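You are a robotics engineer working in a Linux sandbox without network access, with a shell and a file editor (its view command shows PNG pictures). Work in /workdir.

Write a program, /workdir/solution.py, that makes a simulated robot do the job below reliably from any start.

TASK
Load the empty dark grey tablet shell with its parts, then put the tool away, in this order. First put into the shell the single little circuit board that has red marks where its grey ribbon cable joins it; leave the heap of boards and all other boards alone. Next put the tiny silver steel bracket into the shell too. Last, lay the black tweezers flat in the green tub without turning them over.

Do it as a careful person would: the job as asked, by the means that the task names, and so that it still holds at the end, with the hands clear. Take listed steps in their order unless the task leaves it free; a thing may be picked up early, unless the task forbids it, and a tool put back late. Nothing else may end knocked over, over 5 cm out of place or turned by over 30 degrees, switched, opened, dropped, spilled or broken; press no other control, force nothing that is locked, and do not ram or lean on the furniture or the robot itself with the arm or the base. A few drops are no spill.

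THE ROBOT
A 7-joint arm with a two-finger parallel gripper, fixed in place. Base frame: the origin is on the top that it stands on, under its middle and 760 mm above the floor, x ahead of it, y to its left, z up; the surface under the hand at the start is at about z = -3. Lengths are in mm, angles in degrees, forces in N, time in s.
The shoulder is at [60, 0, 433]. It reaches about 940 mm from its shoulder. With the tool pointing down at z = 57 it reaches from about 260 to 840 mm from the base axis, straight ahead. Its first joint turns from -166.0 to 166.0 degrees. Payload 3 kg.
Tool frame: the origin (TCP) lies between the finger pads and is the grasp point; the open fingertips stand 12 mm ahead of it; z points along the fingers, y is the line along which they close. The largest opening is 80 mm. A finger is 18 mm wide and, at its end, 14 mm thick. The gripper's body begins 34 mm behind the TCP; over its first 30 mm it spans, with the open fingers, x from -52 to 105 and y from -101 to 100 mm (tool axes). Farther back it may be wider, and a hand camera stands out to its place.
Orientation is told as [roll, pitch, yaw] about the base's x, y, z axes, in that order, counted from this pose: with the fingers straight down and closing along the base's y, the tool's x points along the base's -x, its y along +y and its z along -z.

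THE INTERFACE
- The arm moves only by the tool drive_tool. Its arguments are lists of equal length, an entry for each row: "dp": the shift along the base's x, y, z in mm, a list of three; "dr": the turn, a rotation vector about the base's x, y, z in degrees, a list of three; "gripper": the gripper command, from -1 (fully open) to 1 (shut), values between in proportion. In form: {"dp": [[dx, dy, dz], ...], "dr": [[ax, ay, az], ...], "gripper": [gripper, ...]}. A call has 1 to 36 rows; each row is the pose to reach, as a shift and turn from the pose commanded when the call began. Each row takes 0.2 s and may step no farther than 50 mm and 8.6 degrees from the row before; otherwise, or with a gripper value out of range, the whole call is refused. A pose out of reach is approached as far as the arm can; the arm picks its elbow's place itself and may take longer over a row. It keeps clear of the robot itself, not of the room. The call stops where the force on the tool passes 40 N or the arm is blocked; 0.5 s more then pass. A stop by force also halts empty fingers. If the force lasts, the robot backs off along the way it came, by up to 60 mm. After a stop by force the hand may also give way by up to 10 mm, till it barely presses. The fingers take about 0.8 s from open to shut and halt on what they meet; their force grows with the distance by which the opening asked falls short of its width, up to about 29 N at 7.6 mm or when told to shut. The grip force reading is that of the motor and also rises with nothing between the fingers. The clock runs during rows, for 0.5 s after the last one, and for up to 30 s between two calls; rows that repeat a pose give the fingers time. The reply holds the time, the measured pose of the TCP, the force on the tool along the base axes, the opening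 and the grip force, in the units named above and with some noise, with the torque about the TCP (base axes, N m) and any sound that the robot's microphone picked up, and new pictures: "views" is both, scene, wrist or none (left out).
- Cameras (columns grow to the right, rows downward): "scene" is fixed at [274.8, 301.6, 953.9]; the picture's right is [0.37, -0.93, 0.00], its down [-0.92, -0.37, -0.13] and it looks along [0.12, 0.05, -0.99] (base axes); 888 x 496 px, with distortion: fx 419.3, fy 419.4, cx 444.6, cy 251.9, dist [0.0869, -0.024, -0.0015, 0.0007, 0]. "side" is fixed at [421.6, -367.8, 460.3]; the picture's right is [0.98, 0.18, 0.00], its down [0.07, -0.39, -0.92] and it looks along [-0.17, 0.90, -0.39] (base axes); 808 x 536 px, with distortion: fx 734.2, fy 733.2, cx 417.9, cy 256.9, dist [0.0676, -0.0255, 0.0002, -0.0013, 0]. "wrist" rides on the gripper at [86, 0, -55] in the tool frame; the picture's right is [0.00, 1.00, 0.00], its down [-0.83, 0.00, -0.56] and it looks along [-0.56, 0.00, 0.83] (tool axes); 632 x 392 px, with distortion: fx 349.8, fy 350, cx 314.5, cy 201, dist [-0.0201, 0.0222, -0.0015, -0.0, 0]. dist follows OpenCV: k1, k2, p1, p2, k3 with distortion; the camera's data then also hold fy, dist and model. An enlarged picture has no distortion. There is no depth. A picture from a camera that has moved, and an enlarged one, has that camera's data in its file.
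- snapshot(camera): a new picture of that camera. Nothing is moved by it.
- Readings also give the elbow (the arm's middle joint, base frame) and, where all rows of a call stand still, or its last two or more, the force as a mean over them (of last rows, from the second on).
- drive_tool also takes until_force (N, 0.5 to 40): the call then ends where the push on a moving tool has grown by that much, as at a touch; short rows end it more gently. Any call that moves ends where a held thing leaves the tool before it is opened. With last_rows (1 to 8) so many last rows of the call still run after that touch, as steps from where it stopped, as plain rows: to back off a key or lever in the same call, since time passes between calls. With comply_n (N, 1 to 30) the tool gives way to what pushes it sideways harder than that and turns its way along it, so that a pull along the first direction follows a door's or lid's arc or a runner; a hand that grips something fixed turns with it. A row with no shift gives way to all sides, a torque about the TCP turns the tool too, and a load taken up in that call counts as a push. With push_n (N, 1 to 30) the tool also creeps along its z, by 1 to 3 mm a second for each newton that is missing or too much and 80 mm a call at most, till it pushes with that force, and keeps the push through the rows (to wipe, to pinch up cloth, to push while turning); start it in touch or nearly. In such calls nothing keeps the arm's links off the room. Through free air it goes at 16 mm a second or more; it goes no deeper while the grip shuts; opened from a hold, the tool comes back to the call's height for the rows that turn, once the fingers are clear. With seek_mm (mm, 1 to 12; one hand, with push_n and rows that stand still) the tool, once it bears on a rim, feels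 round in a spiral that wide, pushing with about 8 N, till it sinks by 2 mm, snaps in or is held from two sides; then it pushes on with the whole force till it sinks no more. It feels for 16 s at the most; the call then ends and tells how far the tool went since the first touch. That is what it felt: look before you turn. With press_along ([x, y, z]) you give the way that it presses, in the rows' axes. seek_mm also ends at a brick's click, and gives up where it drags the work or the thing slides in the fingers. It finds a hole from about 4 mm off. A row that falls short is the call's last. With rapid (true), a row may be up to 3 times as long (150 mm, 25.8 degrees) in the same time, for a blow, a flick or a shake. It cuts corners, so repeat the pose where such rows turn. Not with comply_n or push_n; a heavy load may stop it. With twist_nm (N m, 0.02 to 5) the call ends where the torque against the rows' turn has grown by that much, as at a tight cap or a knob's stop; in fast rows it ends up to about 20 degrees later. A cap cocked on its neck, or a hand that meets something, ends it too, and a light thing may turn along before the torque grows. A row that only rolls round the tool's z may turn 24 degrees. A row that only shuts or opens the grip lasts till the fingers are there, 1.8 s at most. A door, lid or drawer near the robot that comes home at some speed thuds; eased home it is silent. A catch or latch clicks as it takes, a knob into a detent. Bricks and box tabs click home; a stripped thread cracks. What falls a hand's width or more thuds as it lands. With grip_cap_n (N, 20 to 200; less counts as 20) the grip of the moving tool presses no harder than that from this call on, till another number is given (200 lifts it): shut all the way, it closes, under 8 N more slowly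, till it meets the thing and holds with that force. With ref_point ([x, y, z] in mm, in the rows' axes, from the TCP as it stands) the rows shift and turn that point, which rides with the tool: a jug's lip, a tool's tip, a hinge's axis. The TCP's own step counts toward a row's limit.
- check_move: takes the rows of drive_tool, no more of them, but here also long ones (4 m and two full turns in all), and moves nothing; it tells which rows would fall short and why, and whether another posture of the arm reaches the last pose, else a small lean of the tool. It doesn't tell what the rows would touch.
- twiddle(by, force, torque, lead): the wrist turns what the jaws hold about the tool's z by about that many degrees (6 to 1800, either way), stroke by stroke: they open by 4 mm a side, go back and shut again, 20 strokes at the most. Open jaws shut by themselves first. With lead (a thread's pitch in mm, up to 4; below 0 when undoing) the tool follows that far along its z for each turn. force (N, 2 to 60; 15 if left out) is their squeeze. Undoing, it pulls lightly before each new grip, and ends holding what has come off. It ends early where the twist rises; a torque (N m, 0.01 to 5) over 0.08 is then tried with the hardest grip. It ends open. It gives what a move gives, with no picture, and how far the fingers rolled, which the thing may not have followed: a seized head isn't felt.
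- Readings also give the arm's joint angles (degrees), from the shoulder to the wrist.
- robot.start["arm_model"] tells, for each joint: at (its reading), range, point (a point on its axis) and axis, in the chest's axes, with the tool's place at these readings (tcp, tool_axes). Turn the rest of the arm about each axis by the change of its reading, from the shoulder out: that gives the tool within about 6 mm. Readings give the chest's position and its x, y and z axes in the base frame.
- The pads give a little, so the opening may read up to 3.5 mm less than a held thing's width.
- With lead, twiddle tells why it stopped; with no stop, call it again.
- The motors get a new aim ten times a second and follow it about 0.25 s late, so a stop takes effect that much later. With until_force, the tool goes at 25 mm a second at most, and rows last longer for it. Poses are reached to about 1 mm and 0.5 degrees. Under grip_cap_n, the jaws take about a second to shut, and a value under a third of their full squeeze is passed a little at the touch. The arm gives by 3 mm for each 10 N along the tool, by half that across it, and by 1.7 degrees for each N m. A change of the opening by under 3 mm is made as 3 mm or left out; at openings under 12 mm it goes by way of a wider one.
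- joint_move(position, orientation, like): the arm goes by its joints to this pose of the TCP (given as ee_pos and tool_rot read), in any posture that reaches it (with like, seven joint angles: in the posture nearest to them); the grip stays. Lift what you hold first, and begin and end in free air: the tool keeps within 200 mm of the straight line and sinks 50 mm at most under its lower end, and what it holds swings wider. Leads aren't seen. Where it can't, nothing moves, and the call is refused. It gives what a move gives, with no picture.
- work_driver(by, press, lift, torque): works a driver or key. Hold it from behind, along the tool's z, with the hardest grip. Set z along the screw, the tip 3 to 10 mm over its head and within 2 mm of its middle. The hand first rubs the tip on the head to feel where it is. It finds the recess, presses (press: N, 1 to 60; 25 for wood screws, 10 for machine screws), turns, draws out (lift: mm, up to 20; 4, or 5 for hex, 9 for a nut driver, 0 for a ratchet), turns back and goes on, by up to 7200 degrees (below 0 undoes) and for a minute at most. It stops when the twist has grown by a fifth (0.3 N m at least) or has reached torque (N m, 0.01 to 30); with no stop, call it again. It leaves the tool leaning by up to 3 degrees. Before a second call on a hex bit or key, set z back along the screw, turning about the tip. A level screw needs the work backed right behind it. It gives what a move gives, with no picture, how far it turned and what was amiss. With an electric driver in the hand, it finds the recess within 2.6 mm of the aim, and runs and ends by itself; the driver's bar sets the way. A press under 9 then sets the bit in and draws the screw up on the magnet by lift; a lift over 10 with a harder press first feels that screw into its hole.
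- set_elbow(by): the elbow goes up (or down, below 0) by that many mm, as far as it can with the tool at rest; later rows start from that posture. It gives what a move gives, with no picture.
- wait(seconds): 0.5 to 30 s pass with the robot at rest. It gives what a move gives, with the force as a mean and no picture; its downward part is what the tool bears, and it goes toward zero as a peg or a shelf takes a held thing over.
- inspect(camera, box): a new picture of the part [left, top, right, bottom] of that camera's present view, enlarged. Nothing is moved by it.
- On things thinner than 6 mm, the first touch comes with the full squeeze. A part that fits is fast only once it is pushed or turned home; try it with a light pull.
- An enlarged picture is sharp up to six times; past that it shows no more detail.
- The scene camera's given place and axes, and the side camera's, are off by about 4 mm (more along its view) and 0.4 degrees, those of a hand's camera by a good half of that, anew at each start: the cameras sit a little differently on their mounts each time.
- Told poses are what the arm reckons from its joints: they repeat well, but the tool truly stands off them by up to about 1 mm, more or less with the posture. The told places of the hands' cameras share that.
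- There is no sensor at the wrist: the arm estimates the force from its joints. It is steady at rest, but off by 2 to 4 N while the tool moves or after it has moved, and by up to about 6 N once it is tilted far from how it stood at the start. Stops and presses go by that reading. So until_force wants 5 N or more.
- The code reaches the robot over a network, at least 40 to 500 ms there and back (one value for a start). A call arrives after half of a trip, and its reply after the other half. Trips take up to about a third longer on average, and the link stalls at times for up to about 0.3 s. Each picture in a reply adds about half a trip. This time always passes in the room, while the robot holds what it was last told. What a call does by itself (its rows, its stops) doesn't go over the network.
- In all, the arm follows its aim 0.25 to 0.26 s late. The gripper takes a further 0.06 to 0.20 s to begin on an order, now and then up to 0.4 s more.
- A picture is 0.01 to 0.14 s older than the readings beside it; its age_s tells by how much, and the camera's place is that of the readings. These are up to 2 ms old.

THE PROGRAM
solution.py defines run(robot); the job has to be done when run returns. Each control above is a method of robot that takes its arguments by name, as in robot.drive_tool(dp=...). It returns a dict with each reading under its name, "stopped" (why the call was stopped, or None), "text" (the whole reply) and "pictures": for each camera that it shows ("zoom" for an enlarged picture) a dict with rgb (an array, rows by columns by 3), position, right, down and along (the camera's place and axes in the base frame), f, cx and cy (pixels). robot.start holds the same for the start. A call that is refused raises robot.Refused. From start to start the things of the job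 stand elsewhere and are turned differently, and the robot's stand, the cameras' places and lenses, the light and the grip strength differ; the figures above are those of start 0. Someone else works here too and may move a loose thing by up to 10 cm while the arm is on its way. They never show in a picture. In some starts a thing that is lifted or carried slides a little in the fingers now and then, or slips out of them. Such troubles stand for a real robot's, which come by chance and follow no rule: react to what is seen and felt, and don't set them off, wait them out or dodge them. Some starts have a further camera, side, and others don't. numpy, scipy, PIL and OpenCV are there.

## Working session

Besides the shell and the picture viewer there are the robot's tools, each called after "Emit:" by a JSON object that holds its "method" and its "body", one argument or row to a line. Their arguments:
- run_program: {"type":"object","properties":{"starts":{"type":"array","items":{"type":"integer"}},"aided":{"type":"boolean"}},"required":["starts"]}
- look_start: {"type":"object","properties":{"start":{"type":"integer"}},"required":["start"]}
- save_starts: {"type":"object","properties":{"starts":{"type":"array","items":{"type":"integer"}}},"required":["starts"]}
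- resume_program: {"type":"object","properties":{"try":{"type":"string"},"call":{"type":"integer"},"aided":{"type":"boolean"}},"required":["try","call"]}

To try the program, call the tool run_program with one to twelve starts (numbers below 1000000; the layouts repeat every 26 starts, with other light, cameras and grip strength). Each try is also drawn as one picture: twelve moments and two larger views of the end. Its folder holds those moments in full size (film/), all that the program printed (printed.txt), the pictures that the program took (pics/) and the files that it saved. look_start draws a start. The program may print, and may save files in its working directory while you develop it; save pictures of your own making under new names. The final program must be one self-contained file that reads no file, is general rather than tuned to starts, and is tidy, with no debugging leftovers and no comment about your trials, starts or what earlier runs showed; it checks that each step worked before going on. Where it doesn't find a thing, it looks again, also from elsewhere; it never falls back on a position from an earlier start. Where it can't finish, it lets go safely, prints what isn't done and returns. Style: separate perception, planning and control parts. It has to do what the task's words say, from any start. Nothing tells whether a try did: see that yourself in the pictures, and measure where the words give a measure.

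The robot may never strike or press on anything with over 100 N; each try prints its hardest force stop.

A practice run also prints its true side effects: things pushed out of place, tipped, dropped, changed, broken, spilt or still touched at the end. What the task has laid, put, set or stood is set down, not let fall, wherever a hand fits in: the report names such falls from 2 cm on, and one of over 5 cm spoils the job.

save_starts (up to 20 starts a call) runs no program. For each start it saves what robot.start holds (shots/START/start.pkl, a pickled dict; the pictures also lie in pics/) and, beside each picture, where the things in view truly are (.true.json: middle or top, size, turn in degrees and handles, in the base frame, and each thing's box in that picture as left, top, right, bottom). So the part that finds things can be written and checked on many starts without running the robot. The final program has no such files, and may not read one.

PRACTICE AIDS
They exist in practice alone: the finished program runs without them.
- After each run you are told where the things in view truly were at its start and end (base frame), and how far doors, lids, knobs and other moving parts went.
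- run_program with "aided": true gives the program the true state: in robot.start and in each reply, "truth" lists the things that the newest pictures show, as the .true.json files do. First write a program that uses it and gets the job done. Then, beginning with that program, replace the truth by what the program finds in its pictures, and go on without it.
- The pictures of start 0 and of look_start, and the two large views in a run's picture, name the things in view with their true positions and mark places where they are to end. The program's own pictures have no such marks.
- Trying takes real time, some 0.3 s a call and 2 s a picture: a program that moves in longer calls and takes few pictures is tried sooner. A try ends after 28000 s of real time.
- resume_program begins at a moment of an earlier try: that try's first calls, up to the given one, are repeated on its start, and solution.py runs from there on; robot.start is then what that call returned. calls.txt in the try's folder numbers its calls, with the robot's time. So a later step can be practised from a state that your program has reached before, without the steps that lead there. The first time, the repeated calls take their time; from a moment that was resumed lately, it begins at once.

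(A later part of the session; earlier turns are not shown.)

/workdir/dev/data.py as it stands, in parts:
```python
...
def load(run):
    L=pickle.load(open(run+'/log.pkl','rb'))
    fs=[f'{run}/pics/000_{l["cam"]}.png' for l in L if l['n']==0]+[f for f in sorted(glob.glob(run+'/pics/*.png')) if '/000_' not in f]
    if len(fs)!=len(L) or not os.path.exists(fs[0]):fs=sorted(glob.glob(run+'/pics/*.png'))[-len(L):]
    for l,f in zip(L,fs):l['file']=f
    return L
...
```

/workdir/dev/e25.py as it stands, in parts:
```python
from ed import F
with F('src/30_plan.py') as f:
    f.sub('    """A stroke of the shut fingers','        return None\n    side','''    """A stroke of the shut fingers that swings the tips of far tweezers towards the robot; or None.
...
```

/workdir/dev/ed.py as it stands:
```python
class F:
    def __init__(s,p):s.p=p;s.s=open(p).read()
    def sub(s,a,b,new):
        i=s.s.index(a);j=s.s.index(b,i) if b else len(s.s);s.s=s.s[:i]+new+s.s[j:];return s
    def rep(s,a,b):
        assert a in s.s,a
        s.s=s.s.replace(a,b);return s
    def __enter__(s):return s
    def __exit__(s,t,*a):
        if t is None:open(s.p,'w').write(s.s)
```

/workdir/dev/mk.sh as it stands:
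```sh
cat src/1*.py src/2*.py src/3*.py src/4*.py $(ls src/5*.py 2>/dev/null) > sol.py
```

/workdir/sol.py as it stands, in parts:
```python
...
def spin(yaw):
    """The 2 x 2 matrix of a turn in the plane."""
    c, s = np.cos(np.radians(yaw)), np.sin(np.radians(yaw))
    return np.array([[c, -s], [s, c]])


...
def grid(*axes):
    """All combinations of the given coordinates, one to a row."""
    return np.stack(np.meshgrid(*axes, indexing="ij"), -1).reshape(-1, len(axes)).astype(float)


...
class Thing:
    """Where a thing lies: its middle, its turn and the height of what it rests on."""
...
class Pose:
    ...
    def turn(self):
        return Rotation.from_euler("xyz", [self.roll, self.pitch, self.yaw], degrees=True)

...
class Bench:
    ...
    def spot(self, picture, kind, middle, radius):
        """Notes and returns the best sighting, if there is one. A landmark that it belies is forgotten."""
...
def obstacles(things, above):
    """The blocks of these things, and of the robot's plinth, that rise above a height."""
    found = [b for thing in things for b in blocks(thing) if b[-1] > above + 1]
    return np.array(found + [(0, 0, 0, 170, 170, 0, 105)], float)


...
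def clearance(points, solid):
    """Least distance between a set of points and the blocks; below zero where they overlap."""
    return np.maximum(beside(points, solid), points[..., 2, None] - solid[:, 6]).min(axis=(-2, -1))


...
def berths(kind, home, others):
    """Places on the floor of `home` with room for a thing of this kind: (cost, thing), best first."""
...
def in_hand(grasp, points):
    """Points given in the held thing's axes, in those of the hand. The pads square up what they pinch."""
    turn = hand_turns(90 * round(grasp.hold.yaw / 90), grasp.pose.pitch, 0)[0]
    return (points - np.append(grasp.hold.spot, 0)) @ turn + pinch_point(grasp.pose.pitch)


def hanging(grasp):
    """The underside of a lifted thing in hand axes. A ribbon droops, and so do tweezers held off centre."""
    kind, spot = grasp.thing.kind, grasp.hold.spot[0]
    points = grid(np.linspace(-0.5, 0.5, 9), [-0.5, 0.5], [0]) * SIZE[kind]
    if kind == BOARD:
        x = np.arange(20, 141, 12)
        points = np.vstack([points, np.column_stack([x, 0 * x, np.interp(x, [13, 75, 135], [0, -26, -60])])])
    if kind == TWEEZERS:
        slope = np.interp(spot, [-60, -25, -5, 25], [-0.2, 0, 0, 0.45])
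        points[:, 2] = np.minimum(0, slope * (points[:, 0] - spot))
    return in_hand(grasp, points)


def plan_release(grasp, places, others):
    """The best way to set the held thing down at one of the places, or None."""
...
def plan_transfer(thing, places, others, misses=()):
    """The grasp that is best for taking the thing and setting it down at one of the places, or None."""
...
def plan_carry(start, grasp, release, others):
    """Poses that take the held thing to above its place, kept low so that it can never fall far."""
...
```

Emit:
{"method": "resume_program", "body": {
  "try": "062_start520086",
  "call": 55,
  "aided": true
}}

```text
start 520086: the program ran to its end; ended at 215 s after 59 calls; force stops 0; side effects: tweezers is still touched; tweezers leg is still touched; picture: runs/064_start520086/film.png
truly, at the start (base frame, mm): returned board middle [170.0, 720.0, 34.0], turned 0.0 degrees; tablet shell middle [166.0, 488.0, 5.0], turned 8.0 degrees; steel bracket middle [192.0, 683.0, 34.0], turned -12.0 degrees; tweezers middle [347.0, 755.0, 4.0], turned -154.0 degrees; green pass tub inside top [330.0, 500.0, 2.0], turned 180.0 degrees; emergency stop middle [615.0, 469.0, 86.0], slid to 0.0 (shut 0.0, open 6.0); belt speed dial middle [685.0, 411.0, 65.0], turned to 0.0 degrees (shut 0.0, open 90.0); ribbon cable middle [626.0, 223.0, 3.0], turned to -0.6 degrees (shut 0.0, open 120.0); green pass tub middle [330.0, 500.0, 18.0], turned 180.0 degrees; belt stop button middle [697.0, 475.0, 62.0], slid to -0.0 (shut 0.0, open 4.0); ribbon cable middle [626.0, 177.0, 3.0], turned to -0.6 degrees (shut 0.0, open 120.0); belt mains switch middle [747.0, 411.0, 65.0], turned to 90.0 degrees (shut 0.0, open 90.0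); blue test tub middle [675.0, 200.0, 18.0], turned -90.0 degrees; ribbon cable middle [692.0, 223.0, 3.0], turned to 0.6 degrees (shut 0.0, open 120.0); belt start button middle [747.0, 475.0, 62.0], slid to -0.0 (shut 0.0, open 4.0); ribbon cable middle [692.0, 177.0, 3.0], turned to 0.6 degrees (shut 0.0, open 120.0)
truly, at the end (base frame, mm): returned board middle [155.0, 527.0, 5.0], turned -62.0 degrees; tablet shell middle [166.0, 488.0, 5.0], turned 9.0 degrees; steel bracket middle [152.0, 455.0, 5.0], turned -62.0 degrees; tweezers middle [331.0, 497.0, 39.0], turned 92.0 degrees; green pass tub inside top [330.0, 500.0, 2.0], turned 180.0 degrees; tweezer leg middle [332.0, 495.0, 39.0], turned to 2.8 degrees (shut 0.0, open 3.0); green pass tub middle [330.0, 500.0, 18.0], turned 180.0 degrees; ribbon cable middle [177.0, 486.0, 4.0], turned to 0.6 degrees (shut 0.0, open 120.0); foam sheet middle [118.0, 429.0, 0.0], its own corners [[214.0, 582.0, 1.0], [27.0, 561.0, 1.0], [21.0, 276.0, -2.0], [208.0, 297.0, -2.0]], 100% lying open; sponge middle [171.0, 697.0, 16.0]; screw shaker middle [535.0, 710.0, 15.0], turned -160.0 degrees; tiny screw middle [511.0, 736.0, 17.0], turned -39.0 degrees; tiny screw middle [517.0, 732.0, 17.0], turned 78.0 degrees; tiny screw middle [517.0, 738.0, 17.0], turned 158.0 degrees; tiny screw middle [523.0, 734.0, 17.0], turned -172.0 degrees; tiny screw middle [531.0, 731.0, 17.0], turned 164.0 degrees
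truly, parts that move: emergency stop slides from 0 (shut) to 6 (open) mm: 0 at the start, 0 to 0 on the way, 0 at the end; belt speed dial turns from 0 (shut) to 90 (open) degrees: 0 at the start, 0 to 0 on the way, 0 at the end; ribbon cable turns from 0 (shut) to 120 (open) degrees: -0.6 at the start, -0.6 to -0.6 on the way, -0.6 at the end; belt stop button slides from 0 (shut) to 4 (open) mm: -0 at the start, -0 to -0 on the way, -0 at the end; ribbon cable turns from 0 (shut) to 120 (open) degrees: -0.6 at the start, -0.6 to -0.6 on the way, -0.6 at the end; belt mains switch turns from 0 (shut) to 90 (open) degrees: 90 at the start, 90 to 90 on the way, 90 at the end; ribbon cable turns from 0 (shut) to 120 (open) degrees: 0.6 at the start, 0.6 to 0.6 on the way, 0.6 at the end; belt start button slides from 0 (shut) to 4 (open) mm: -0 at the start, -0 to -0 on the way, -0 at the end
tub [330.3 497.5] 90.0
Hold(spot=(-25, 0), yaw=180, width=4, gap=8.0, bite=5.0, cost=1.0, shut=0.0) Pose(at=array([323.79096046, 744.52724682,  14.01587655]), yaw=np.float64(206.0), pitch=np.float64(16.0), roll=np.float64(0.0))
took [324. 745.  15.] -154 16 0 [[[346.0, 755.0, 4.0], 1, [-1.0, 9.0]]]
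 [324. 744.  24.] -154 16 0 [[[346.0, 755.0, 13.0], 1, [8.0, 18.0]]]
 [324. 745.  50.] -154 16 0 [[[347.0, 756.0, 39.0], 1, [34.0, 44.0]]]
 [326. 728.  52.] -163 14 -1 [[[350.0, 736.0, 40.0], 1, [35.0, 45.0]]]
 [330. 702.  52.] -176 12 -2 [[[354.0, 704.0, 40.0], 3, [32.0, 47.0]]]
 [331. 675.  52.] 170 10 -1 [[[355.0, 671.0, 38.0], 5, [29.0, 47.0]], [[330.0, 500.0, 18.0], 0, [0.0, 35.0]]]
 [334. 648.  52.] 156 10 -1 [[[355.0, 638.0, 38.0], 6, [28.0, 48.0]], [[330.0, 500.0, 18.0], 0, [0.0, 35.0]]]
 [334. 637.  53.] 150 12 0 [[[355.0, 625.0, 40.0], 3, [33.0, 47.0]], [[330.0, 500.0, 18.0], 0, [0.0, 35.0]]]
 [333. 626.  53.] 145 16 0 [[[355.0, 612.0, 42.0], 2, [37.0, 47.0]], [[330.0, 500.0, 18.0], 0, [0.0, 35.0]]]
 [335. 615.  53.] 140 18 0 [[[354.0, 599.0, 43.0], 3, [37.0, 50.0]], [[330.0, 500.0, 18.0], 0, [0.0, 35.0]]]
 [334. 589.  55.] 126 16 0 [[[349.0, 568.0, 44.0], 2, [39.0, 48.0]], [[330.0, 500.0, 18.0], 0, [0.0, 35.0]]]
 [333. 562.  55.] 112 14 0 [[[343.0, 540.0, 43.0], 1, [38.0, 49.0]], [[330.0, 500.0, 18.0], 0, [0.0, 35.0]]]
 [333. 553.  56.] 106 13 1 [[[340.0, 529.0, 44.0], 3, [37.0, 50.0]], [[330.0, 500.0, 18.0], 0, [0.0, 35.0]]]
 [331. 527.  52.] 93 15 1 [[[332.0, 502.0, 40.0], 4, [32.0, 47.0]], [[330.0, 500.0, 18.0], 0, [0.0, 35.0]]]
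 [330. 522.  51.] 90 16 0 [[[331.0, 497.0, 39.0], 3, [32.0, 46.0]], [[330.0, 500.0, 18.0], 0, [0.0, 35.0]]]
```

```bash
cd /workdir && cp final_v3.py solution.py && export PYTHONPATH=$PYTHONPATH:dev && python3 - <<'EOF'
from ed import F
with F('src/30_plan.py') as f:
    f.rep('''        slope = np.interp(spot, [-60, -25, -5, 25], [-0.2, 0, 0, 0.45])
        points[:, 2] = np.minimum(0, slope * (points[:, 0] - spot))
''','''        slope, overhang = np.interp(spot, [-60, -12, -5, 25], [-0.2, 0, 0, 0.4]), points[:, 0] - spot
        points[:, 2] = np.minimum(0, slope * overhang) - 0.06 * np.abs(overhang)
''')
EOF
bash dev/mk.sh; cat > dev/carry_check.py <<'EOF'
import sys, json, glob, numpy as np
sys.path.insert(0,'.')
import sol, final_v3
for lay in range(26):
    T={}
    for d in glob.glob('shots/*'):
        if int(d.split('/')[1])%26==lay:
            for f in glob.glob(d+'/pics/*.true.json'):
                for t in json.load(open(f))['things']:
                    if 'centre' in t: T.setdefault(t['name'],t)
    out=[]
    for m in (final_v3, sol):
        th=lambda k,n,dy=0: m.Thing(k,np.array(T[n]['centre'][:2]),T[n].get('yaw',0)+dy)
        tub=th(m.TUB,'green pass tub',90); tw=th(m.TWEEZERS,'tweezers')
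        others=[tub,th(m.SHELL,'tablet shell',90),th(m.SHAKER,'screw shaker'),m.Thing(m.SPONGE,np.array(T['sponge']['centre'][:2]),T['returned board']['yaw']+90)]
        pl=m.berths(m.TWEEZERS,tub,others); g=m.plan_transfer(tw,pl,others)
        if g is None: out.append('none'); continue
        r=m.plan_release(g,pl,others); path=m.plan_carry(g.pose,g,r,others)
        pts=m.in_hand(g,m.grid(np.linspace(-60,60,41),[0],[0])); solid=m.obstacles(others,0)
        P=np.array([p.turn.apply(pts)+p.at for p in path])
        out.append(f'spot {g.hold.spot[0]:4d} mid max {P[:,20,2].max():.0f} clear {m.clearance(P,solid).min():.1f}')
    print(lay,*out,sep=' | ')
EOF
python3 dev/carry_check.py
```

```text
0 | spot    5 mid max 43 clear 5.0 | spot    5 mid max 46 clear 7.7
1 | spot   -5 mid max 40 clear 5.0 | spot   -5 mid max 42 clear 6.5Traceback (most recent call last):
  File "/workdir/dev/carry_check.py", line 15, in <module>
    others=[tub,th(m.SHELL,'tablet shell',90),th(m.SHAKER,'screw shaker'),m.Thing(m.SPONGE,np.array(T['sponge']['centre'][:2]),T['returned board']['yaw']+90)]
                                              ~~^^^^^^^^^^^^^^^^^^^^^^^^^
  File "/workdir/dev/carry_check.py", line 13, in <lambda>
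    th=lambda k,n,dy=0: m.Thing(k,np.array(T[n]['centre'][:2]),T[n].get('yaw',0)+dy)
                                           ~^^^
KeyError: 'screw shaker'
```

```bash
cd /workdir && python3 - <<'EOF'
p='dev/carry_check.py'; s=open(p).read()
s=s.replace("th(m.SHAKER,'screw shaker')","m.Thing(m.SHAKER,tub.xy+m.spin(T['returned board']['yaw'])@[205,210],0)").replace("np.array(T['sponge']['centre'][:2])","tub.xy+m.spin(T['returned board']['yaw'])@[-160,200]")
open(p,'w').write(s)
EOF
python3 dev/carry_check.py
```

```text
0 | spot    5 mid max 43 clear 5.0 | spot    5 mid max 46 clear 7.7
1 | spot   -5 mid max 40 clear 5.0 | spot   -5 mid max 42 clear 6.5
2 | spot   -5 mid max 40 clear 5.0 | spot   -5 mid max 42 clear 6.6Traceback (most recent call last):
  File "/workdir/dev/carry_check.py", line 14, in <module>
    tub=th(m.TUB,'green pass tub',90); tw=th(m.TWEEZERS,'tweezers')
  File "/workdir/dev/carry_check.py", line 13, in <lambda>
    th=lambda k,n,dy=0: m.Thing(k,np.array(T[n]['centre'][:2]),T[n].get('yaw',0)+dy)
                                           ~^^^
KeyError: 'green pass tub'
```

```bash
cd /workdir && python3 - <<'EOF'
p='dev/carry_check.py'; s=open(p).read()
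s=s.replace("    out=[]\n","    out=[]\n    if 'green pass tub' not in T: continue\n")
open(p,'w').write(s)
EOF
python3 dev/carry_check.py
```

```text
0 | spot    5 mid max 43 clear 5.0 | spot    5 mid max 46 clear 7.7
1 | spot   -5 mid max 40 clear 5.0 | spot   -5 mid max 42 clear 6.5
2 | spot   -5 mid max 40 clear 5.0 | spot   -5 mid max 42 clear 6.6
4 | spot   -5 mid max 40 clear 5.0 | spot   -5 mid max 41 clear 5.6
5 | spot   -5 mid max 40 clear 5.0 | spot   -5 mid max 43 clear 7.2
6 | spot   -5 mid max 40 clear 5.0 | spot   -5 mid max 41 clear 5.6
7 | spot   -5 mid max 40 clear 5.0 | spot   -5 mid max 42 clear 6.5
8 | spot   25 mid max 69 clear 5.3 | spot   25 mid max 68 clear 7.2
9 | spot  -25 mid max 41 clear 5.3 | spot  -25 mid max 45 clear 6.8
10 | spot   -5 mid max 40 clear 5.0 | spot   -5 mid max 43 clear 5.6
11 | spot   -5 mid max 40 clear 5.0 | spot   -5 mid max 42 clear 6.3
12 | spot  -15 mid max 40 clear 5.0 | spot  -15 mid max 43 clear 7.1
13 | spot   -5 mid max 40 clear 5.0 | spot   -5 mid max 44 clear 8.9
14 | spot   -5 mid max 40 clear 5.0 | spot   -5 mid max 41 clear 5.4
15 | spot  -25 mid max 42 clear 5.8 | spot  -25 mid max 49 clear 7.0
16 | spot   -5 mid max 40 clear 5.0 | spot   -5 mid max 41 clear 5.6
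17 | spot   -5 mid max 40 clear 5.0 | spot   -5 mid max 42 clear 6.1
18 | spot   -5 mid max 40 clear 5.0 | spot   -5 mid max 41 clear 5.6
19 | spot   -5 mid max 40 clear 5.0 | spot   -5 mid max 42 clear 5.5
20 | spot   25 mid max 65 clear 6.9 | spot   25 mid max 66 clear 7.4
21 | spot   -5 mid max 40 clear 5.0 | spot   -5 mid max 41 clear 5.6
22 | spot    5 mid max 46 clear 7.9 | spot    5 mid max 49 clear 10.7
23 | spot  -25 mid max 40 clear 5.0 | spot  -25 mid max 49 clear 8.1
24 | spot  -52 mid max 50 clear 7.1 | spot  -52 mid max 60 clear 5.9
25 | spot   -5 mid max 40 clear 5.0 | spot   -5 mid max 46 clear 8.0
```

```bash
cd /workdir && sed -i "s/th(m.TWEEZERS,'tweezers')/th(m.TWEEZERS,'tweezers',180)/; s/clear {m.clearance(P,solid).min():.1f}/clear {m.clearance(P,solid).min():.1f} tips {m.clearance(P[:,-6:],solid).min():.1f} tail {m.clearance(P[:,:6],solid).min():.1f}/" dev/carry_check.py && python3 dev/carry_check.py | grep -v "spot   -5.*spot   -5" 
```

```text
8 | spot  -35 mid max 46 clear 5.9 tips 10.0 tail 6.0 | spot  -35 mid max 52 clear 6.1 tips 11.6 tail 6.1
9 | spot   25 mid max 59 clear 7.7 tips 7.7 tail 19.5 | spot   25 mid max 65 clear 7.1 tips 7.1 tail 30.2
15 | spot   25 mid max 62 clear 8.0 tips 8.0 tail 30.1 | spot   25 mid max 68 clear 8.8 tips 8.8 tail 28.8
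20 | spot  -52 mid max 50 clear 6.2 tips 16.2 tail 6.2 | spot  -52 mid max 62 clear 6.0 tips 24.8 tail 6.0
22 | spot  -25 mid max 40 clear 5.0 tips 5.7 tail 5.0 | spot  -25 mid max 45 clear 6.4 tips 13.3 tail 6.7
23 | spot   25 mid max 62 clear 6.7 tips 6.7 tail 21.3 | spot   25 mid max 64 clear 8.8 tips 8.8 tail 23.3
24 | none | none
25 | spot    5 mid max 50 clear 5.0 tips 5.8 tail 17.3 | spot    5 mid max 50 clear 6.2 tips 8.6 tail 17.3
```

```bash
cd /workdir && export PYTHONPATH=$PYTHONPATH:dev && python3 - <<'EOF'
from ed import F
with F('src/30_plan.py') as f:
    f.rep('[-60, -12, -5, 25], [-0.2, 0, 0, 0.4]','[-60, -15, -5, 25], [-0.16, 0, 0, 0.4]')
    f.rep('- 0.06 * np.abs(overhang)','- 0.04 * np.abs(overhang)')
    f.rep('A ribbon droops, and so do tweezers held off centre."""','A ribbon droops; so do tweezers, most if held off centre."""')
EOF
bash dev/mk.sh; sed -i "s/th(m.TWEEZERS,'tweezers',180)/th(m.TWEEZERS,'tweezers')/" dev/carry_check.py; python3 dev/carry_check.py | grep -v "spot   -5.*spot   -5"; cp sol.py solution.py; cp sol.py final_v4.py; awk 'length>116' solution.py; python3 dev/unused.py sol.py; diff final_v3.py solution.py
```

```text
0 | spot    5 mid max 43 clear 5.0 tips 5.0 tail 12.8 | spot    5 mid max 44 clear 7.7 tips 8.2 tail 14.5
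8 | spot   25 mid max 69 clear 5.3 tips 5.3 tail 19.1 | spot   25 mid max 68 clear 6.5 tips 6.5 tail 19.8
9 | spot  -25 mid max 41 clear 5.3 tips 5.3 tail 7.0 | spot  -25 mid max 44 clear 6.4 tips 11.1 tail 7.0
12 | spot  -15 mid max 40 clear 5.0 tips 5.0 tail 5.0 | spot  -15 mid max 42 clear 6.3 tips 8.9 tail 7.3
15 | spot  -25 mid max 42 clear 5.8 tips 7.0 tail 7.6 | spot  -25 mid max 45 clear 7.3 tips 11.3 tail 7.7
20 | spot   25 mid max 65 clear 6.9 tips 6.9 tail 25.8 | spot   25 mid max 65 clear 6.9 tips 6.9 tail 28.8
22 | spot    5 mid max 46 clear 7.9 tips 7.9 tail 14.0 | spot    5 mid max 48 clear 9.4 tips 9.4 tail 15.5
23 | spot  -25 mid max 40 clear 5.0 tips 5.0 tail 5.0 | spot  -25 mid max 47 clear 7.4 tips 11.3 tail 7.4
24 | spot  -52 mid max 50 clear 7.1 tips 16.3 tail 7.1 | spot  -52 mid max 52 clear 7.1 tips 17.1 tail 7.1
def run 1632
991c991
<     """The underside of a lifted thing in hand axes. A ribbon droops, and so do tweezers held off centre."""
---
>     """The underside of a lifted thing in hand axes. A ribbon droops; so do tweezers, most if held off centre."""
998,999c998,999
<         slope = np.interp(spot, [-60, -25, -5, 25], [-0.2, 0, 0, 0.45])
<         points[:, 2] = np.minimum(0, slope * (points[:, 0] - spot))
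---
>         slope, overhang = np.interp(spot, [-60, -15, -5, 25], [-0.16, 0, 0, 0.4]), points[:, 0] - spot
>         points[:, 2] = np.minimum(0, slope * overhang) - 0.04 * np.abs(overhang)
```

Emit:
{"method": "run_program", "body": {
  "starts": [520086,780008,780046,780073,780101,780128,780155,780171,780204,780217,780241,780279]
}}

```text
start 520086: the program ran to its end; ended at 246 s after 92 calls; force stops 0; side effects: none; picture: runs/065_start520086/film.png
truly, at the start (base frame, mm): returned board middle [170.0, 720.0, 34.0], turned 0.0 degrees; tablet shell middle [166.0, 488.0, 5.0], turned 8.0 degrees; steel bracket middle [192.0, 683.0, 34.0], turned -12.0 degrees; tweezers middle [347.0, 755.0, 4.0], turned -154.0 degrees; green pass tub inside top [330.0, 500.0, 2.0], turned 180.0 degrees; emergency stop middle [615.0, 469.0, 86.0], slid to 0.0 (shut 0.0, open 6.0); belt speed dial middle [685.0, 411.0, 65.0], turned to 0.0 degrees (shut 0.0, open 90.0); ribbon cable middle [626.0, 223.0, 3.0], turned to -0.6 degrees (shut 0.0, open 120.0); green pass tub middle [330.0, 500.0, 18.0], turned 180.0 degrees; belt stop button middle [697.0, 475.0, 62.0], slid to -0.0 (shut 0.0, open 4.0); ribbon cable middle [626.0, 177.0, 3.0], turned to -0.6 degrees (shut 0.0, open 120.0); belt mains switch middle [747.0, 411.0, 65.0], turned to 90.0 degrees (shut 0.0, open 90.0); blue test tub middle [675.0, 200.0, 18.0], turned -90.0 degrees; ribbon cable middle [692.0, 223.0, 3.0], turned to 0.6 degrees (shut 0.0, open 120.0); belt start button middle [747.0, 475.0, 62.0], slid to -0.0 (shut 0.0, open 4.0); ribbon cable middle [692.0, 177.0, 3.0], turned to 0.6 degrees (shut 0.0, open 120.0)
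truly, at the end (base frame, mm): returned board middle [155.0, 527.0, 5.0], turned -61.0 degrees; tablet shell middle [166.0, 488.0, 5.0], turned 9.0 degrees; steel bracket middle [151.0, 454.0, 5.0], turned -52.0 degrees; tweezers middle [328.0, 496.0, 6.0], turned 90.0 degrees; green pass tub inside top [330.0, 499.0, 2.0], turned 180.0 degrees; foam sheet middle [118.0, 429.0, 0.0], its own corners [[214.0, 582.0, 1.0], [27.0, 561.0, 1.0], [21.0, 276.0, -2.0], [208.0, 297.0, -2.0]], 100% lying open; ribbon cable middle [178.0, 487.0, 4.0], turned to 0.6 degrees (shut 0.0, open 120.0); ribbon cable middle [210.0, 429.0, 4.0], turned to -0.6 degrees (shut 0.0, open 120.0); green pass tub middle [330.0, 499.0, 18.0], turned 180.0 degrees; tweezer leg middle [331.0, 495.0, 6.0], turned to -0.0 degrees (shut 0.0, open 3.0); wrist strap middle [-8.0, 572.0, 11.0], its own corners [[14.0, 595.0, 1.0], [17.0, 593.0, 1.0], [16.0, 593.0, 22.0], [14.0, 595.0, 22.0]], 17% lying open; strap snap middle [19.0, 598.0, 11.0], turned 44.0 degrees; charging board middle [-83.0, 481.0, 1.0], turned 142.0 degrees; charging board middle [-105.0, 477.0, 13.0], turned 128.0 degrees; sponge middle [174.0, 696.0, 16.0]; charging board middle [-103.0, 493.0, 5.0], turned 132.0 degrees
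truly, parts that move: emergency stop slides from 0 (shut) to 6 (open) mm: 0 at the start, 0 to 0 on the way, 0 at the end; belt speed dial turns from 0 (shut) to 90 (open) degrees: 0 at the start, 0 to 0 on the way, 0 at the end; ribbon cable turns from 0 (shut) to 120 (open) degrees: -0.6 at the start, -0.6 to -0.6 on the way, -0.6 at the end; belt stop button slides from 0 (shut) to 4 (open) mm: -0 at the start, -0 to -0 on the way, -0 at the end; ribbon cable turns from 0 (shut) to 120 (open) degrees: -0.6 at the start, -0.6 to -0.6 on the way, -0.6 at the end; belt mains switch turns from 0 (shut) to 90 (open) degrees: 90 at the start, 90 to 90 on the way, 90 at the end; ribbon cable turns from 0 (shut) to 120 (open) degrees: 0.6 at the start, 0.6 to 0.6 on the way, 0.6 at the end; belt start button slides from 0 (shut) to 4 (open) mm: -0 at the start, -0 to -0 on the way, -0 at the end
Done: board into the shell.
Done: bracket into the shell.
Done: tweezers into the tub.

start 780008: the program ran to its end; ended at 220 s after 90 calls; force stops 0; side effects: none; picture: runs/065_start780008/film.png
truly, at the start (base frame, mm): returned board middle [170.0, 720.0, 34.0], turned 0.0 degrees; tablet shell middle [166.0, 488.0, 5.0], turned 8.0 degrees; steel bracket middle [192.0, 683.0, 34.0], turned -12.0 degrees; tweezers middle [347.0, 755.0, 4.0], turned -154.0 degrees; green pass tub inside top [330.0, 500.0, 2.0], turned 180.0 degrees; foam sheet middle [118.0, 429.0, 0.0], its own corners [[214.0, 582.0, 1.0], [27.0, 561.0, 1.0], [21.0, 276.0, -2.0], [208.0, 297.0, -2.0]], 100% lying open; green pass tub middle [330.0, 500.0, 18.0], turned 180.0 degrees; strap snap middle [19.0, 598.0, 11.0], turned 44.0 degrees; wrist strap middle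 [-8.0, 572.0, 11.0], its own corners [[14.0, 595.0, 1.0], [17.0, 593.0, 1.0], [16.0, 593.0, 22.0], [14.0, 595.0, 22.0]], 17% lying open; emergency stop middle [615.0, 469.0, 86.0], slid to 0.0 (shut 0.0, open 6.0); sponge middle [170.0, 700.0, 16.0]; ribbon cable middle [216.0, 720.0, 31.0], turned to 4.4 degrees (shut 0.0, open 120.0); charging board middle [-83.0, 481.0, 1.0], turned 142.0 degrees; ribbon cable middle [281.0, 720.0, 21.0], turned to 8.2 degrees (shut 0.0, open 120.0)
truly, at the end (base frame, mm): returned board middle [152.0, 529.0, 5.0], turned -61.0 degrees; tablet shell middle [165.0, 487.0, 5.0], turned 7.0 degrees; steel bracket middle [149.0, 455.0, 5.0], turned -52.0 degrees; tweezers middle [327.0, 494.0, 6.0], turned 90.0 degrees; green pass tub inside top [330.0, 500.0, 2.0], turned 180.0 degrees; foam sheet middle [118.0, 429.0, 0.0], its own corners [[214.0, 582.0, 1.0], [27.0, 561.0, 1.0], [21.0, 276.0, -2.0], [208.0, 297.0, -2.0]], 100% lying open; ribbon cable middle [174.0, 489.0, 4.0], turned to 0.6 degrees (shut 0.0, open 120.0); ribbon cable middle [206.0, 431.0, 4.0], turned to -0.6 degrees (shut 0.0, open 120.0); green pass tub middle [330.0, 500.0, 18.0], turned 180.0 degrees; tweezer leg middle [330.0, 493.0, 6.0], turned to -0.0 degrees (shut 0.0, open 3.0); wrist strap middle [-8.0, 572.0, 11.0], its own corners [[14.0, 595.0, 1.0], [17.0, 593.0, 1.0], [16.0, 593.0, 22.0], [14.0, 595.0, 22.0]], 17% lying open; strap snap middle [19.0, 598.0, 11.0], turned 44.0 degrees; charging board middle [-83.0, 481.0, 1.0], turned 142.0 degrees; charging board middle [-105.0, 477.0, 13.0], turned 128.0 degrees; sponge middle [171.0, 699.0, 16.0]; charging board middle [-103.0, 493.0, 5.0], turned 132.0 degrees
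truly, parts that move: emergency stop slides from 0 (shut) to 6 (open) mm: 0 at the start, 0 to 0 on the way, 0 at the end; ribbon cable turns from 0 (shut) to 120 (open) degrees: 4.4 at the start, 3.9 to 4.4 on the way, 3.9 at the end; ribbon cable turns from 0 (shut) to 120 (open) degrees: 8.2 at the start, 8.2 to 9.5 on the way, 9.5 at the end; tweezer leg turns from 0 (shut) to 3 (open) degrees: -0 at the start, -0 to 2.8 on the way, -0 at the end; ribbon cable turns from 0 (shut) to 120 (open) degrees: -8.6 at the start, -8.6 to -8.6 on the way, -8.6 at the end; ribbon cable turns from 0 (shut) to 120 (open) degrees: 4.5 at the start, 4.5 to 4.5 on the way, 4.5 at the end; ribbon cable turns from 0 (shut) to 120 (open) degrees: 9.2 at the start, 9.2 to 9.2 on the way, 9.2 at the end; ribbon cable turns from 0 (shut) to 120 (open) degrees: 4.2 at the start, 4.2 to 4.2 on the way, 4.2 at the end
Done: board into the shell.
Done: bracket into the shell.
Done: tweezers into the tub.

start 780046: the program ran to its end; ended at 222 s after 103 calls; force stops 0; side effects: none; picture: runs/065_start780046/film.png
truly, at the start (base frame, mm): returned board middle [700.0, 318.0, 34.0], turned -45.0 degrees; tablet shell middle [457.0, 145.0, 6.0], turned 137.0 degrees; steel bracket middle [661.0, 279.0, 34.0], turned 135.0 degrees; tweezers middle [877.0, 195.0, 4.0], turned -100.0 degrees; green pass tub inside top [658.0, 49.0, 2.0], turned 135.0 degrees; foam sheet middle [457.0, 149.0, 0.0], its own corners [[633.0, 189.0, 1.0], [486.0, 307.0, 1.0], [281.0, 110.0, -2.0], [428.0, -8.0, -2.0]], 100% lying open; wrist strap middle [469.0, 339.0, 11.0], its own corners [[501.0, 341.0, 1.0], [501.0, 337.0, 1.0], [501.0, 337.0, 22.0], [501.0, 341.0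, 22.0]], 17% lying open; strap snap middle [506.0, 339.0, 11.0], turned -1.0 degrees; charging board middle [352.0, 328.0, 1.0], turned 97.0 degrees; charging board middle [333.0, 341.0, 13.0], turned 83.0 degrees; green pass tub middle [658.0, 49.0, 18.0], turned 135.0 degrees; charging board middle [374.0, 364.0, 2.0], turned 80.0 degrees; sponge middle [686.0, 304.0, 16.0]; charging board middle [368.0, 384.0, 17.0], turned 88.0 degrees; charging board middle [346.0, 351.0, 5.0], turned 87.0 degrees; charging board middle [344.0, 372.0, 19.0], turned 81.0 degrees
truly, at the end (base frame, mm): returned board middle [487.0, 174.0, 5.0], turned -114.0 degrees; tablet shell middle [457.0, 145.0, 5.0], turned 137.0 degrees; steel bracket middle [426.0, 143.0, 5.0], turned 76.0 degrees; tweezers middle [657.0, 49.0, 6.0], turned -135.0 degrees; green pass tub inside top [658.0, 49.0, 2.0], turned 135.0 degrees; ribbon cable middle [468.0, 132.0, 4.0], turned to 0.6 degrees (shut 0.0, open 120.0); foam sheet middle [457.0, 149.0, 0.0], its own corners [[633.0, 189.0, 1.0], [486.0, 307.0, 1.0], [281.0, 110.0, -2.0], [428.0, -8.0, -2.0]], 100% lying open; ribbon cable middle [440.0, 72.0, 5.0], turned to -2.8 degrees (shut 0.0, open 120.0); charging board middle [352.0, 328.0, 1.0], turned 97.0 degrees; wrist strap middle [469.0, 339.0, 11.0], its own corners [[501.0, 341.0, 1.0], [501.0, 337.0, 1.0], [501.0, 337.0, 22.0], [501.0, 341.0, 22.0]], 17% lying open; charging board middle [333.0, 341.0, 13.0], turned 83.0 degrees; strap snap middle [506.0, 339.0, 11.0], turned -1.0 degrees; charging board middle [309.0, 328.0, 3.0], turned 81.0 degrees; charging board middle [346.0, 351.0, 5.0], turned 87.0 degrees; charging board middle [326.0, 361.0, 15.0], turned 75.0 degrees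; charging board middle [344.0, 372.0, 19.0], turned 81.0 degrees
truly, parts that move: ribbon cable turns from 0 (shut) to 120 (open) degrees: 4.4 at the start, 4 to 5 on the way, 5 at the end; ribbon cable turns from 0 (shut) to 120 (open) degrees: 8.2 at the start, 8.2 to 8.9 on the way, 8.9 at the end; tweezer leg turns from 0 (shut) to 3 (open) degrees: -0 at the start, -0 to 2.8 on the way, -0 at the end; ribbon cable turns from 0 (shut) to 120 (open) degrees: -8.6 at the start, -8.6 to -8.6 on the way, -8.6 at the end; ribbon cable turns from 0 (shut) to 120 (open) degrees: 9 at the start, 9 to 9 on the way, 9 at the end; ribbon cable turns from 0 (shut) to 120 (open) degrees: 9.2 at the start, 9.2 to 9.2 on the way, 9.2 at the end; ribbon cable turns from 0 (shut) to 120 (open) degrees: 14.3 at the start, 14.3 to 14.3 on the way, 14.3 at the end; ribbon cable turns from 0 (shut) to 120 (open) degrees: 5.9 at the start, 5.9 to 5.9 on the way, 5.9 at the end
Done: board into the shell.
Done: bracket into the shell.
Done: tweezers into the tub.

start 780073: the program ran to its end; ended at 208 s after 87 calls; force stops 0; side effects: none; picture: runs/065_start780073/film.png
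truly, at the start (base frame, mm): returned board middle [417.0, 601.0, 34.0], turned -45.0 degrees; tablet shell middle [219.0, 467.0, 5.0], turned -49.0 degrees; steel bracket middle [372.0, 590.0, 34.0], turned -5.0 degrees; tweezers middle [536.0, 434.0, 4.0], turned 60.0 degrees; green pass tub inside top [375.0, 332.0, 2.0], turned 135.0 degrees; foam sheet middle [174.0, 432.0, 0.0], its own corners [[351.0, 472.0, 1.0], [203.0, 590.0, 1.0], [-2.0, 393.0, -2.0], [145.0, 275.0, -2.0]], 100% lying open; charging board middle [69.0, 611.0, 1.0], turned 97.0 degrees; charging board middle [51.0, 624.0, 13.0], turned 83.0 degrees; charging board middle [26.0, 611.0, 3.0], turned 81.0 degrees; wrist strap middle [186.0, 622.0, 11.0], its own corners [[219.0, 624.0, 1.0], [218.0, 620.0, 1.0], [218.0, 620.0, 22.0], [218.0, 624.0, 22.0]], 17% lying open; charging board middle [63.0, 634.0, 5.0], turned 87.0 degrees; charging board middle [8.0, 624.0, 10.0], turned 71.0 degrees; charging board middle [-10.0, 608.0, 3.0], turned 67.0 degrees; charging board middle [43.0, 644.0, 15.0], turned 75.0 degrees; charging board middle [61.0, 655.0, 19.0], turned 81.0 degrees; charging board middle [59.0, 648.0, 11.0], turned 77.0 degrees
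truly, at the end (base frame, mm): returned board middle [183.0, 436.0, 5.0], turned 20.0 degrees; tablet shell middle [219.0, 467.0, 5.0], turned -49.0 degrees; steel bracket middle [215.0, 490.0, 5.0], turned 1.0 degrees; tweezers middle [375.0, 331.0, 6.0], turned 45.0 degrees; green pass tub inside top [375.0, 332.0, 2.0], turned 135.0 degrees; ribbon cable middle [226.0, 453.0, 4.0], turned to 0.6 degrees (shut 0.0, open 120.0); foam sheet middle [174.0, 432.0, 0.0], its own corners [[351.0, 472.0, 1.0], [203.0, 590.0, 1.0], [-2.0, 393.0, -2.0], [145.0, 275.0, -2.0]], 100% lying open; ribbon cable middle [288.0, 475.0, 5.0], turned to -2.4 degrees (shut 0.0, open 120.0); wrist strap middle [186.0, 622.0, 11.0], its own corners [[219.0, 624.0, 1.0], [218.0, 620.0, 1.0], [218.0, 620.0, 22.0], [218.0, 624.0, 22.0]], 17% lying open; strap snap middle [224.0, 622.0, 11.0], turned -1.0 degrees; charging board middle [69.0, 611.0, 1.0], turned 97.0 degrees; charging board middle [51.0, 624.0, 13.0], turned 83.0 degrees; charging board middle [91.0, 647.0, 2.0], turned 80.0 degrees; charging board middle [63.0, 634.0, 5.0], turned 87.0 degrees; charging board middle [85.0, 667.0, 17.0], turned 88.0 degrees; charging board middle [61.0, 655.0, 19.0], turned 81.0 degrees
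truly, parts that move: ribbon cable turns from 0 (shut) to 120 (open) degrees: 4.4 at the start, 4.4 to 4.4 on the way, 4.4 at the end; ribbon cable turns from 0 (shut) to 120 (open) degrees: 4.4 at the start, 3.9 to 4.4 on the way, 3.9 at the end; ribbon cable turns from 0 (shut) to 120 (open) degrees: 8.2 at the start, 8.2 to 9.1 on the way, 9.1 at the end; tweezer leg turns from 0 (shut) to 3 (open) degrees: -0 at the start, -0 to 2.8 on the way, -0 at the end; ribbon cable turns from 0 (shut) to 120 (open) degrees: -8.6 at the start, -8.6 to -8.6 on the way, -8.6 at the end; ribbon cable turns from 0 (shut) to 120 (open) degrees: 3.4 at the start, 3.4 to 3.4 on the way, 3.4 at the end; ribbon cable turns from 0 (shut) to 120 (open) degrees: 14.1 at the start, 14.1 to 14.1 on the way, 14.1 at the end; ribbon cable turns from 0 (shut) to 120 (open) degrees: 5.9 at the start, 5.9 to 5.9 on the way, 5.9 at the end
Done: board into the shell.
Done: bracket into the shell.
Done: tweezers into the tub.

start 780101: the program ran to its end; ended at 253 s after 87 calls; force stops 0; side effects: none; picture: runs/065_start780101/film.png
truly, at the start (base frame, mm): returned board middle [-20.0, -730.0, 34.0], turned 90.0 degrees; tablet shell middle [209.0, -796.0, 5.0], turned 77.0 degrees; steel bracket middle [35.0, -730.0, 34.0], turned -90.0 degrees; tweezers middle [42.0, -676.0, 4.0], turned 179.0 degrees; green pass tub inside top [200.0, -570.0, 2.0], turned -90.0 degrees; emergency stop middle [231.0, -285.0, 86.0], slid to 0.0 (shut 0.0, open 6.0); belt speed dial middle [289.0, -215.0, 65.0], turned to 0.0 degrees (shut 0.0, open 90.0); belt stop button middle [225.0, -203.0, 62.0], slid to -0.0 (shut 0.0, open 4.0); green pass tub middle [200.0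, -570.0, 18.0], turned -90.0 degrees; belt start button middle [225.0, -153.0, 62.0], slid to -0.0 (shut 0.0, open 4.0); belt mains switch middle [289.0, -153.0, 65.0], turned to 90.0 degrees (shut 0.0, open 90.0); screw shaker middle [-10.0, -365.0, 15.0], turned -70.0 degrees; ribbon cable middle [477.0, -274.0, 3.0], turned to -0.6 degrees (shut 0.0, open 120.0); ribbon cable middle [-20.0, -619.0, 21.0], turned to 8.2 degrees (shut 0.0, open 120.0); tweezer leg middle [43.0, -673.0, 4.0], turned to -0.0 degrees (shut 0.0, open 3.0); ribbon cable middle [477.0, -208.0, 3.0], turned to 0.6 degrees (shut 0.0, open 120.0)
truly, at the end (base frame, mm): returned board middle [181.0, -768.0, 5.0], turned -43.0 degrees; tablet shell middle [210.0, -796.0, 5.0], turned 77.0 degrees; steel bracket middle [244.0, -767.0, 5.0], turned -13.0 degrees; tweezers middle [196.0, -570.0, 6.0], turned -179.0 degrees; green pass tub inside top [200.0, -570.0, 2.0], turned -90.0 degrees; ribbon cable middle [215.0, -799.0, 4.0], turned to 0.6 degrees (shut 0.0, open 120.0); foam sheet middle [271.0, -783.0, 0.0], its own corners [[118.0, -686.0, 1.0], [139.0, -873.0, 1.0], [424.0, -879.0, -2.0], [403.0, -692.0, -2.0]], 100% lying open; ribbon cable middle [263.0, -844.0, 4.0], turned to -0.6 degrees (shut 0.0, open 120.0); green pass tub middle [200.0, -570.0, 18.0], turned -90.0 degrees; strap snap middle [102.0, -881.0, 11.0], turned 134.0 degrees; wrist strap middle [128.0, -909.0, 11.0], its own corners [[104.0, -886.0, 1.0], [107.0, -884.0, 1.0], [107.0, -884.0, 22.0], [104.0, -887.0, 22.0]], 17% lying open; tweezer leg middle [197.0, -567.0, 6.0], turned to -0.0 degrees (shut 0.0, open 3.0); sponge middle [1.0, -730.0, 16.0]; charging board middle [219.0, -983.0, 1.0], turned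 -128.0 degrees; charging board middle [223.0, -1006.0, 13.0], turned -142.0 degrees; charging board middle [178.0, -993.0, 2.0], turned -145.0 degrees
truly, parts that move: emergency stop slides from 0 (shut) to 6 (open) mm: 0 at the start, 0 to 0 on the way, 0 at the end; belt speed dial turns from 0 (shut) to 90 (open) degrees: 0 at the start, 0 to 0 on the way, 0 at the end; belt stop button slides from 0 (shut) to 4 (open) mm: -0 at the start, -0 to -0 on the way, -0 at the end; belt start button slides from 0 (shut) to 4 (open) mm: -0 at the start, -0 to -0 on the way, -0 at the end; belt mains switch turns from 0 (shut) to 90 (open) degrees: 90 at the start, 90 to 90 on the way, 90 at the end; ribbon cable turns from 0 (shut) to 120 (open) degrees: -0.6 at the start, -0.6 to -0.6 on the way, -0.6 at the end; ribbon cable turns from 0 (shut) to 120 (open) degrees: 8.2 at the start, 8.2 to 8.7 on the way, 8.7 at the end; tweezer leg turns from 0 (shut) to 3 (open) degrees: -0 at the start, -0 to 2.8 on the way, -0 at the end
Done: board into the shell.
Done: bracket into the shell.
Done: tweezers into the tub.

start 780128: the program ran to its end; ended at 250 s after 107 calls; force stops 0; side effects: none; picture: runs/065_start780128/film.png
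truly, at the start (base frame, mm): returned board middle [270.0, 720.0, 34.0], turned 0.0 degrees; tablet shell middle [276.0, 498.0, 5.0], turned 11.0 degrees; steel bracket middle [270.0, 665.0, 34.0], turned 180.0 degrees; tweezers middle [424.0, 760.0, 4.0], turned 135.0 degrees; green pass tub inside top [430.0, 500.0, 2.0], turned -180.0 degrees; green pass tub middle [430.0, 500.0, 18.0], turned -180.0 degrees; foam sheet middle [217.0, 429.0, 0.0], its own corners [[314.0, 582.0, 1.0], [127.0, 561.0, 1.0], [121.0, 276.0, -2.0], [308.0, 297.0, -2.0]], 100% lying open; emergency stop middle [715.0, 469.0, 86.0], slid to 0.0 (shut 0.0, open 6.0); ribbon cable middle [726.0, 223.0, 3.0], turned to -0.6 degrees (shut 0.0, open 120.0); ribbon cable middle [726.0, 177.0, 3.0], turned to -0.6 degrees (shut 0.0, open 120.0); blue test tub middle [775.0, 200.0, 18.0], turned -90.0 degrees; belt speed dial middle [785.0, 411.0, 65.0], turned to 0.0 degrees (shut 0.0, open 90.0); ribbon cable middle [792.0, 223.0, 3.0], turned to 0.6 degrees (shut 0.0, open 120.0)
truly, at the end (base frame, mm): returned board middle [253.0, 539.0, 5.0], turned -55.0 degrees; tablet shell middle [276.0, 498.0, 5.0], turned 11.0 degrees; steel bracket middle [262.0, 465.0, 5.0], turned 120.0 degrees; tweezers middle [427.0, 499.0, 6.0], turned 90.0 degrees; green pass tub inside top [430.0, 500.0, 2.0], turned 180.0 degrees; ribbon cable middle [279.0, 501.0, 4.0], turned to 0.6 degrees (shut 0.0, open 120.0); foam sheet middle [217.0, 429.0, 0.0], its own corners [[314.0, 582.0, 1.0], [127.0, 561.0, 1.0], [121.0, 276.0, -2.0], [308.0, 297.0, -2.0]], 100% lying open; ribbon cable middle [317.0, 447.0, 4.0], turned to -0.6 degrees (shut 0.0, open 120.0); green pass tub middle [430.0, 500.0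, 18.0], turned 180.0 degrees; tweezer leg middle [430.0, 497.0, 6.0], turned to -0.0 degrees (shut 0.0, open 3.0); strap snap middle [119.0, 598.0, 11.0], turned 44.0 degrees; wrist strap middle [91.0, 572.0, 11.0], its own corners [[114.0, 595.0, 1.0], [116.0, 593.0, 1.0], [116.0, 593.0, 22.0], [113.0, 595.0, 22.0]], 17% lying open; sponge middle [270.0, 698.0, 16.0]; charging board middle [17.0, 481.0, 1.0], turned 142.0 degrees; charging board middle [-5.0, 477.0, 13.0], turned 128.0 degrees; charging board middle [7.0, 522.0, 2.0], turned 125.0 degrees
truly, parts that move: emergency stop slides from 0 (shut) to 6 (open) mm: 0 at the start, 0 to 0 on the way, 0 at the end; ribbon cable turns from 0 (shut) to 120 (open) degrees: -0.6 at the start, -0.6 to -0.6 on the way, -0.6 at the end; ribbon cable turns from 0 (shut) to 120 (open) degrees: -0.6 at the start, -0.6 to -0.6 on the way, -0.6 at the end; belt speed dial turns from 0 (shut) to 90 (open) degrees: 0 at the start, 0 to 0 on the way, 0 at the end; ribbon cable turns from 0 (shut) to 120 (open) degrees: 0.6 at the start, 0.6 to 0.6 on the way, 0.6 at the end; ribbon cable turns from 0 (shut) to 120 (open) degrees: 0.6 at the start, 0.6 to 0.6 on the way, 0.6 at the end; ribbon cable turns from 0 (shut) to 120 (open) degrees: 4.4 at the start, 4.4 to 4.4 on the way, 4.4 at the end; ribbon cable turns from 0 (shut) to 120 (open) degrees: 8.2 at the start, 8.2 to 8.9 on the way, 8.9 at the end
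Done: board into the shell.
Done: bracket into the shell.
Done: tweezers into the tub.

start 780155: the program ran to its end; ended at 223 s after 87 calls; force stops 0; side effects: none; picture: runs/065_start780155/film.png
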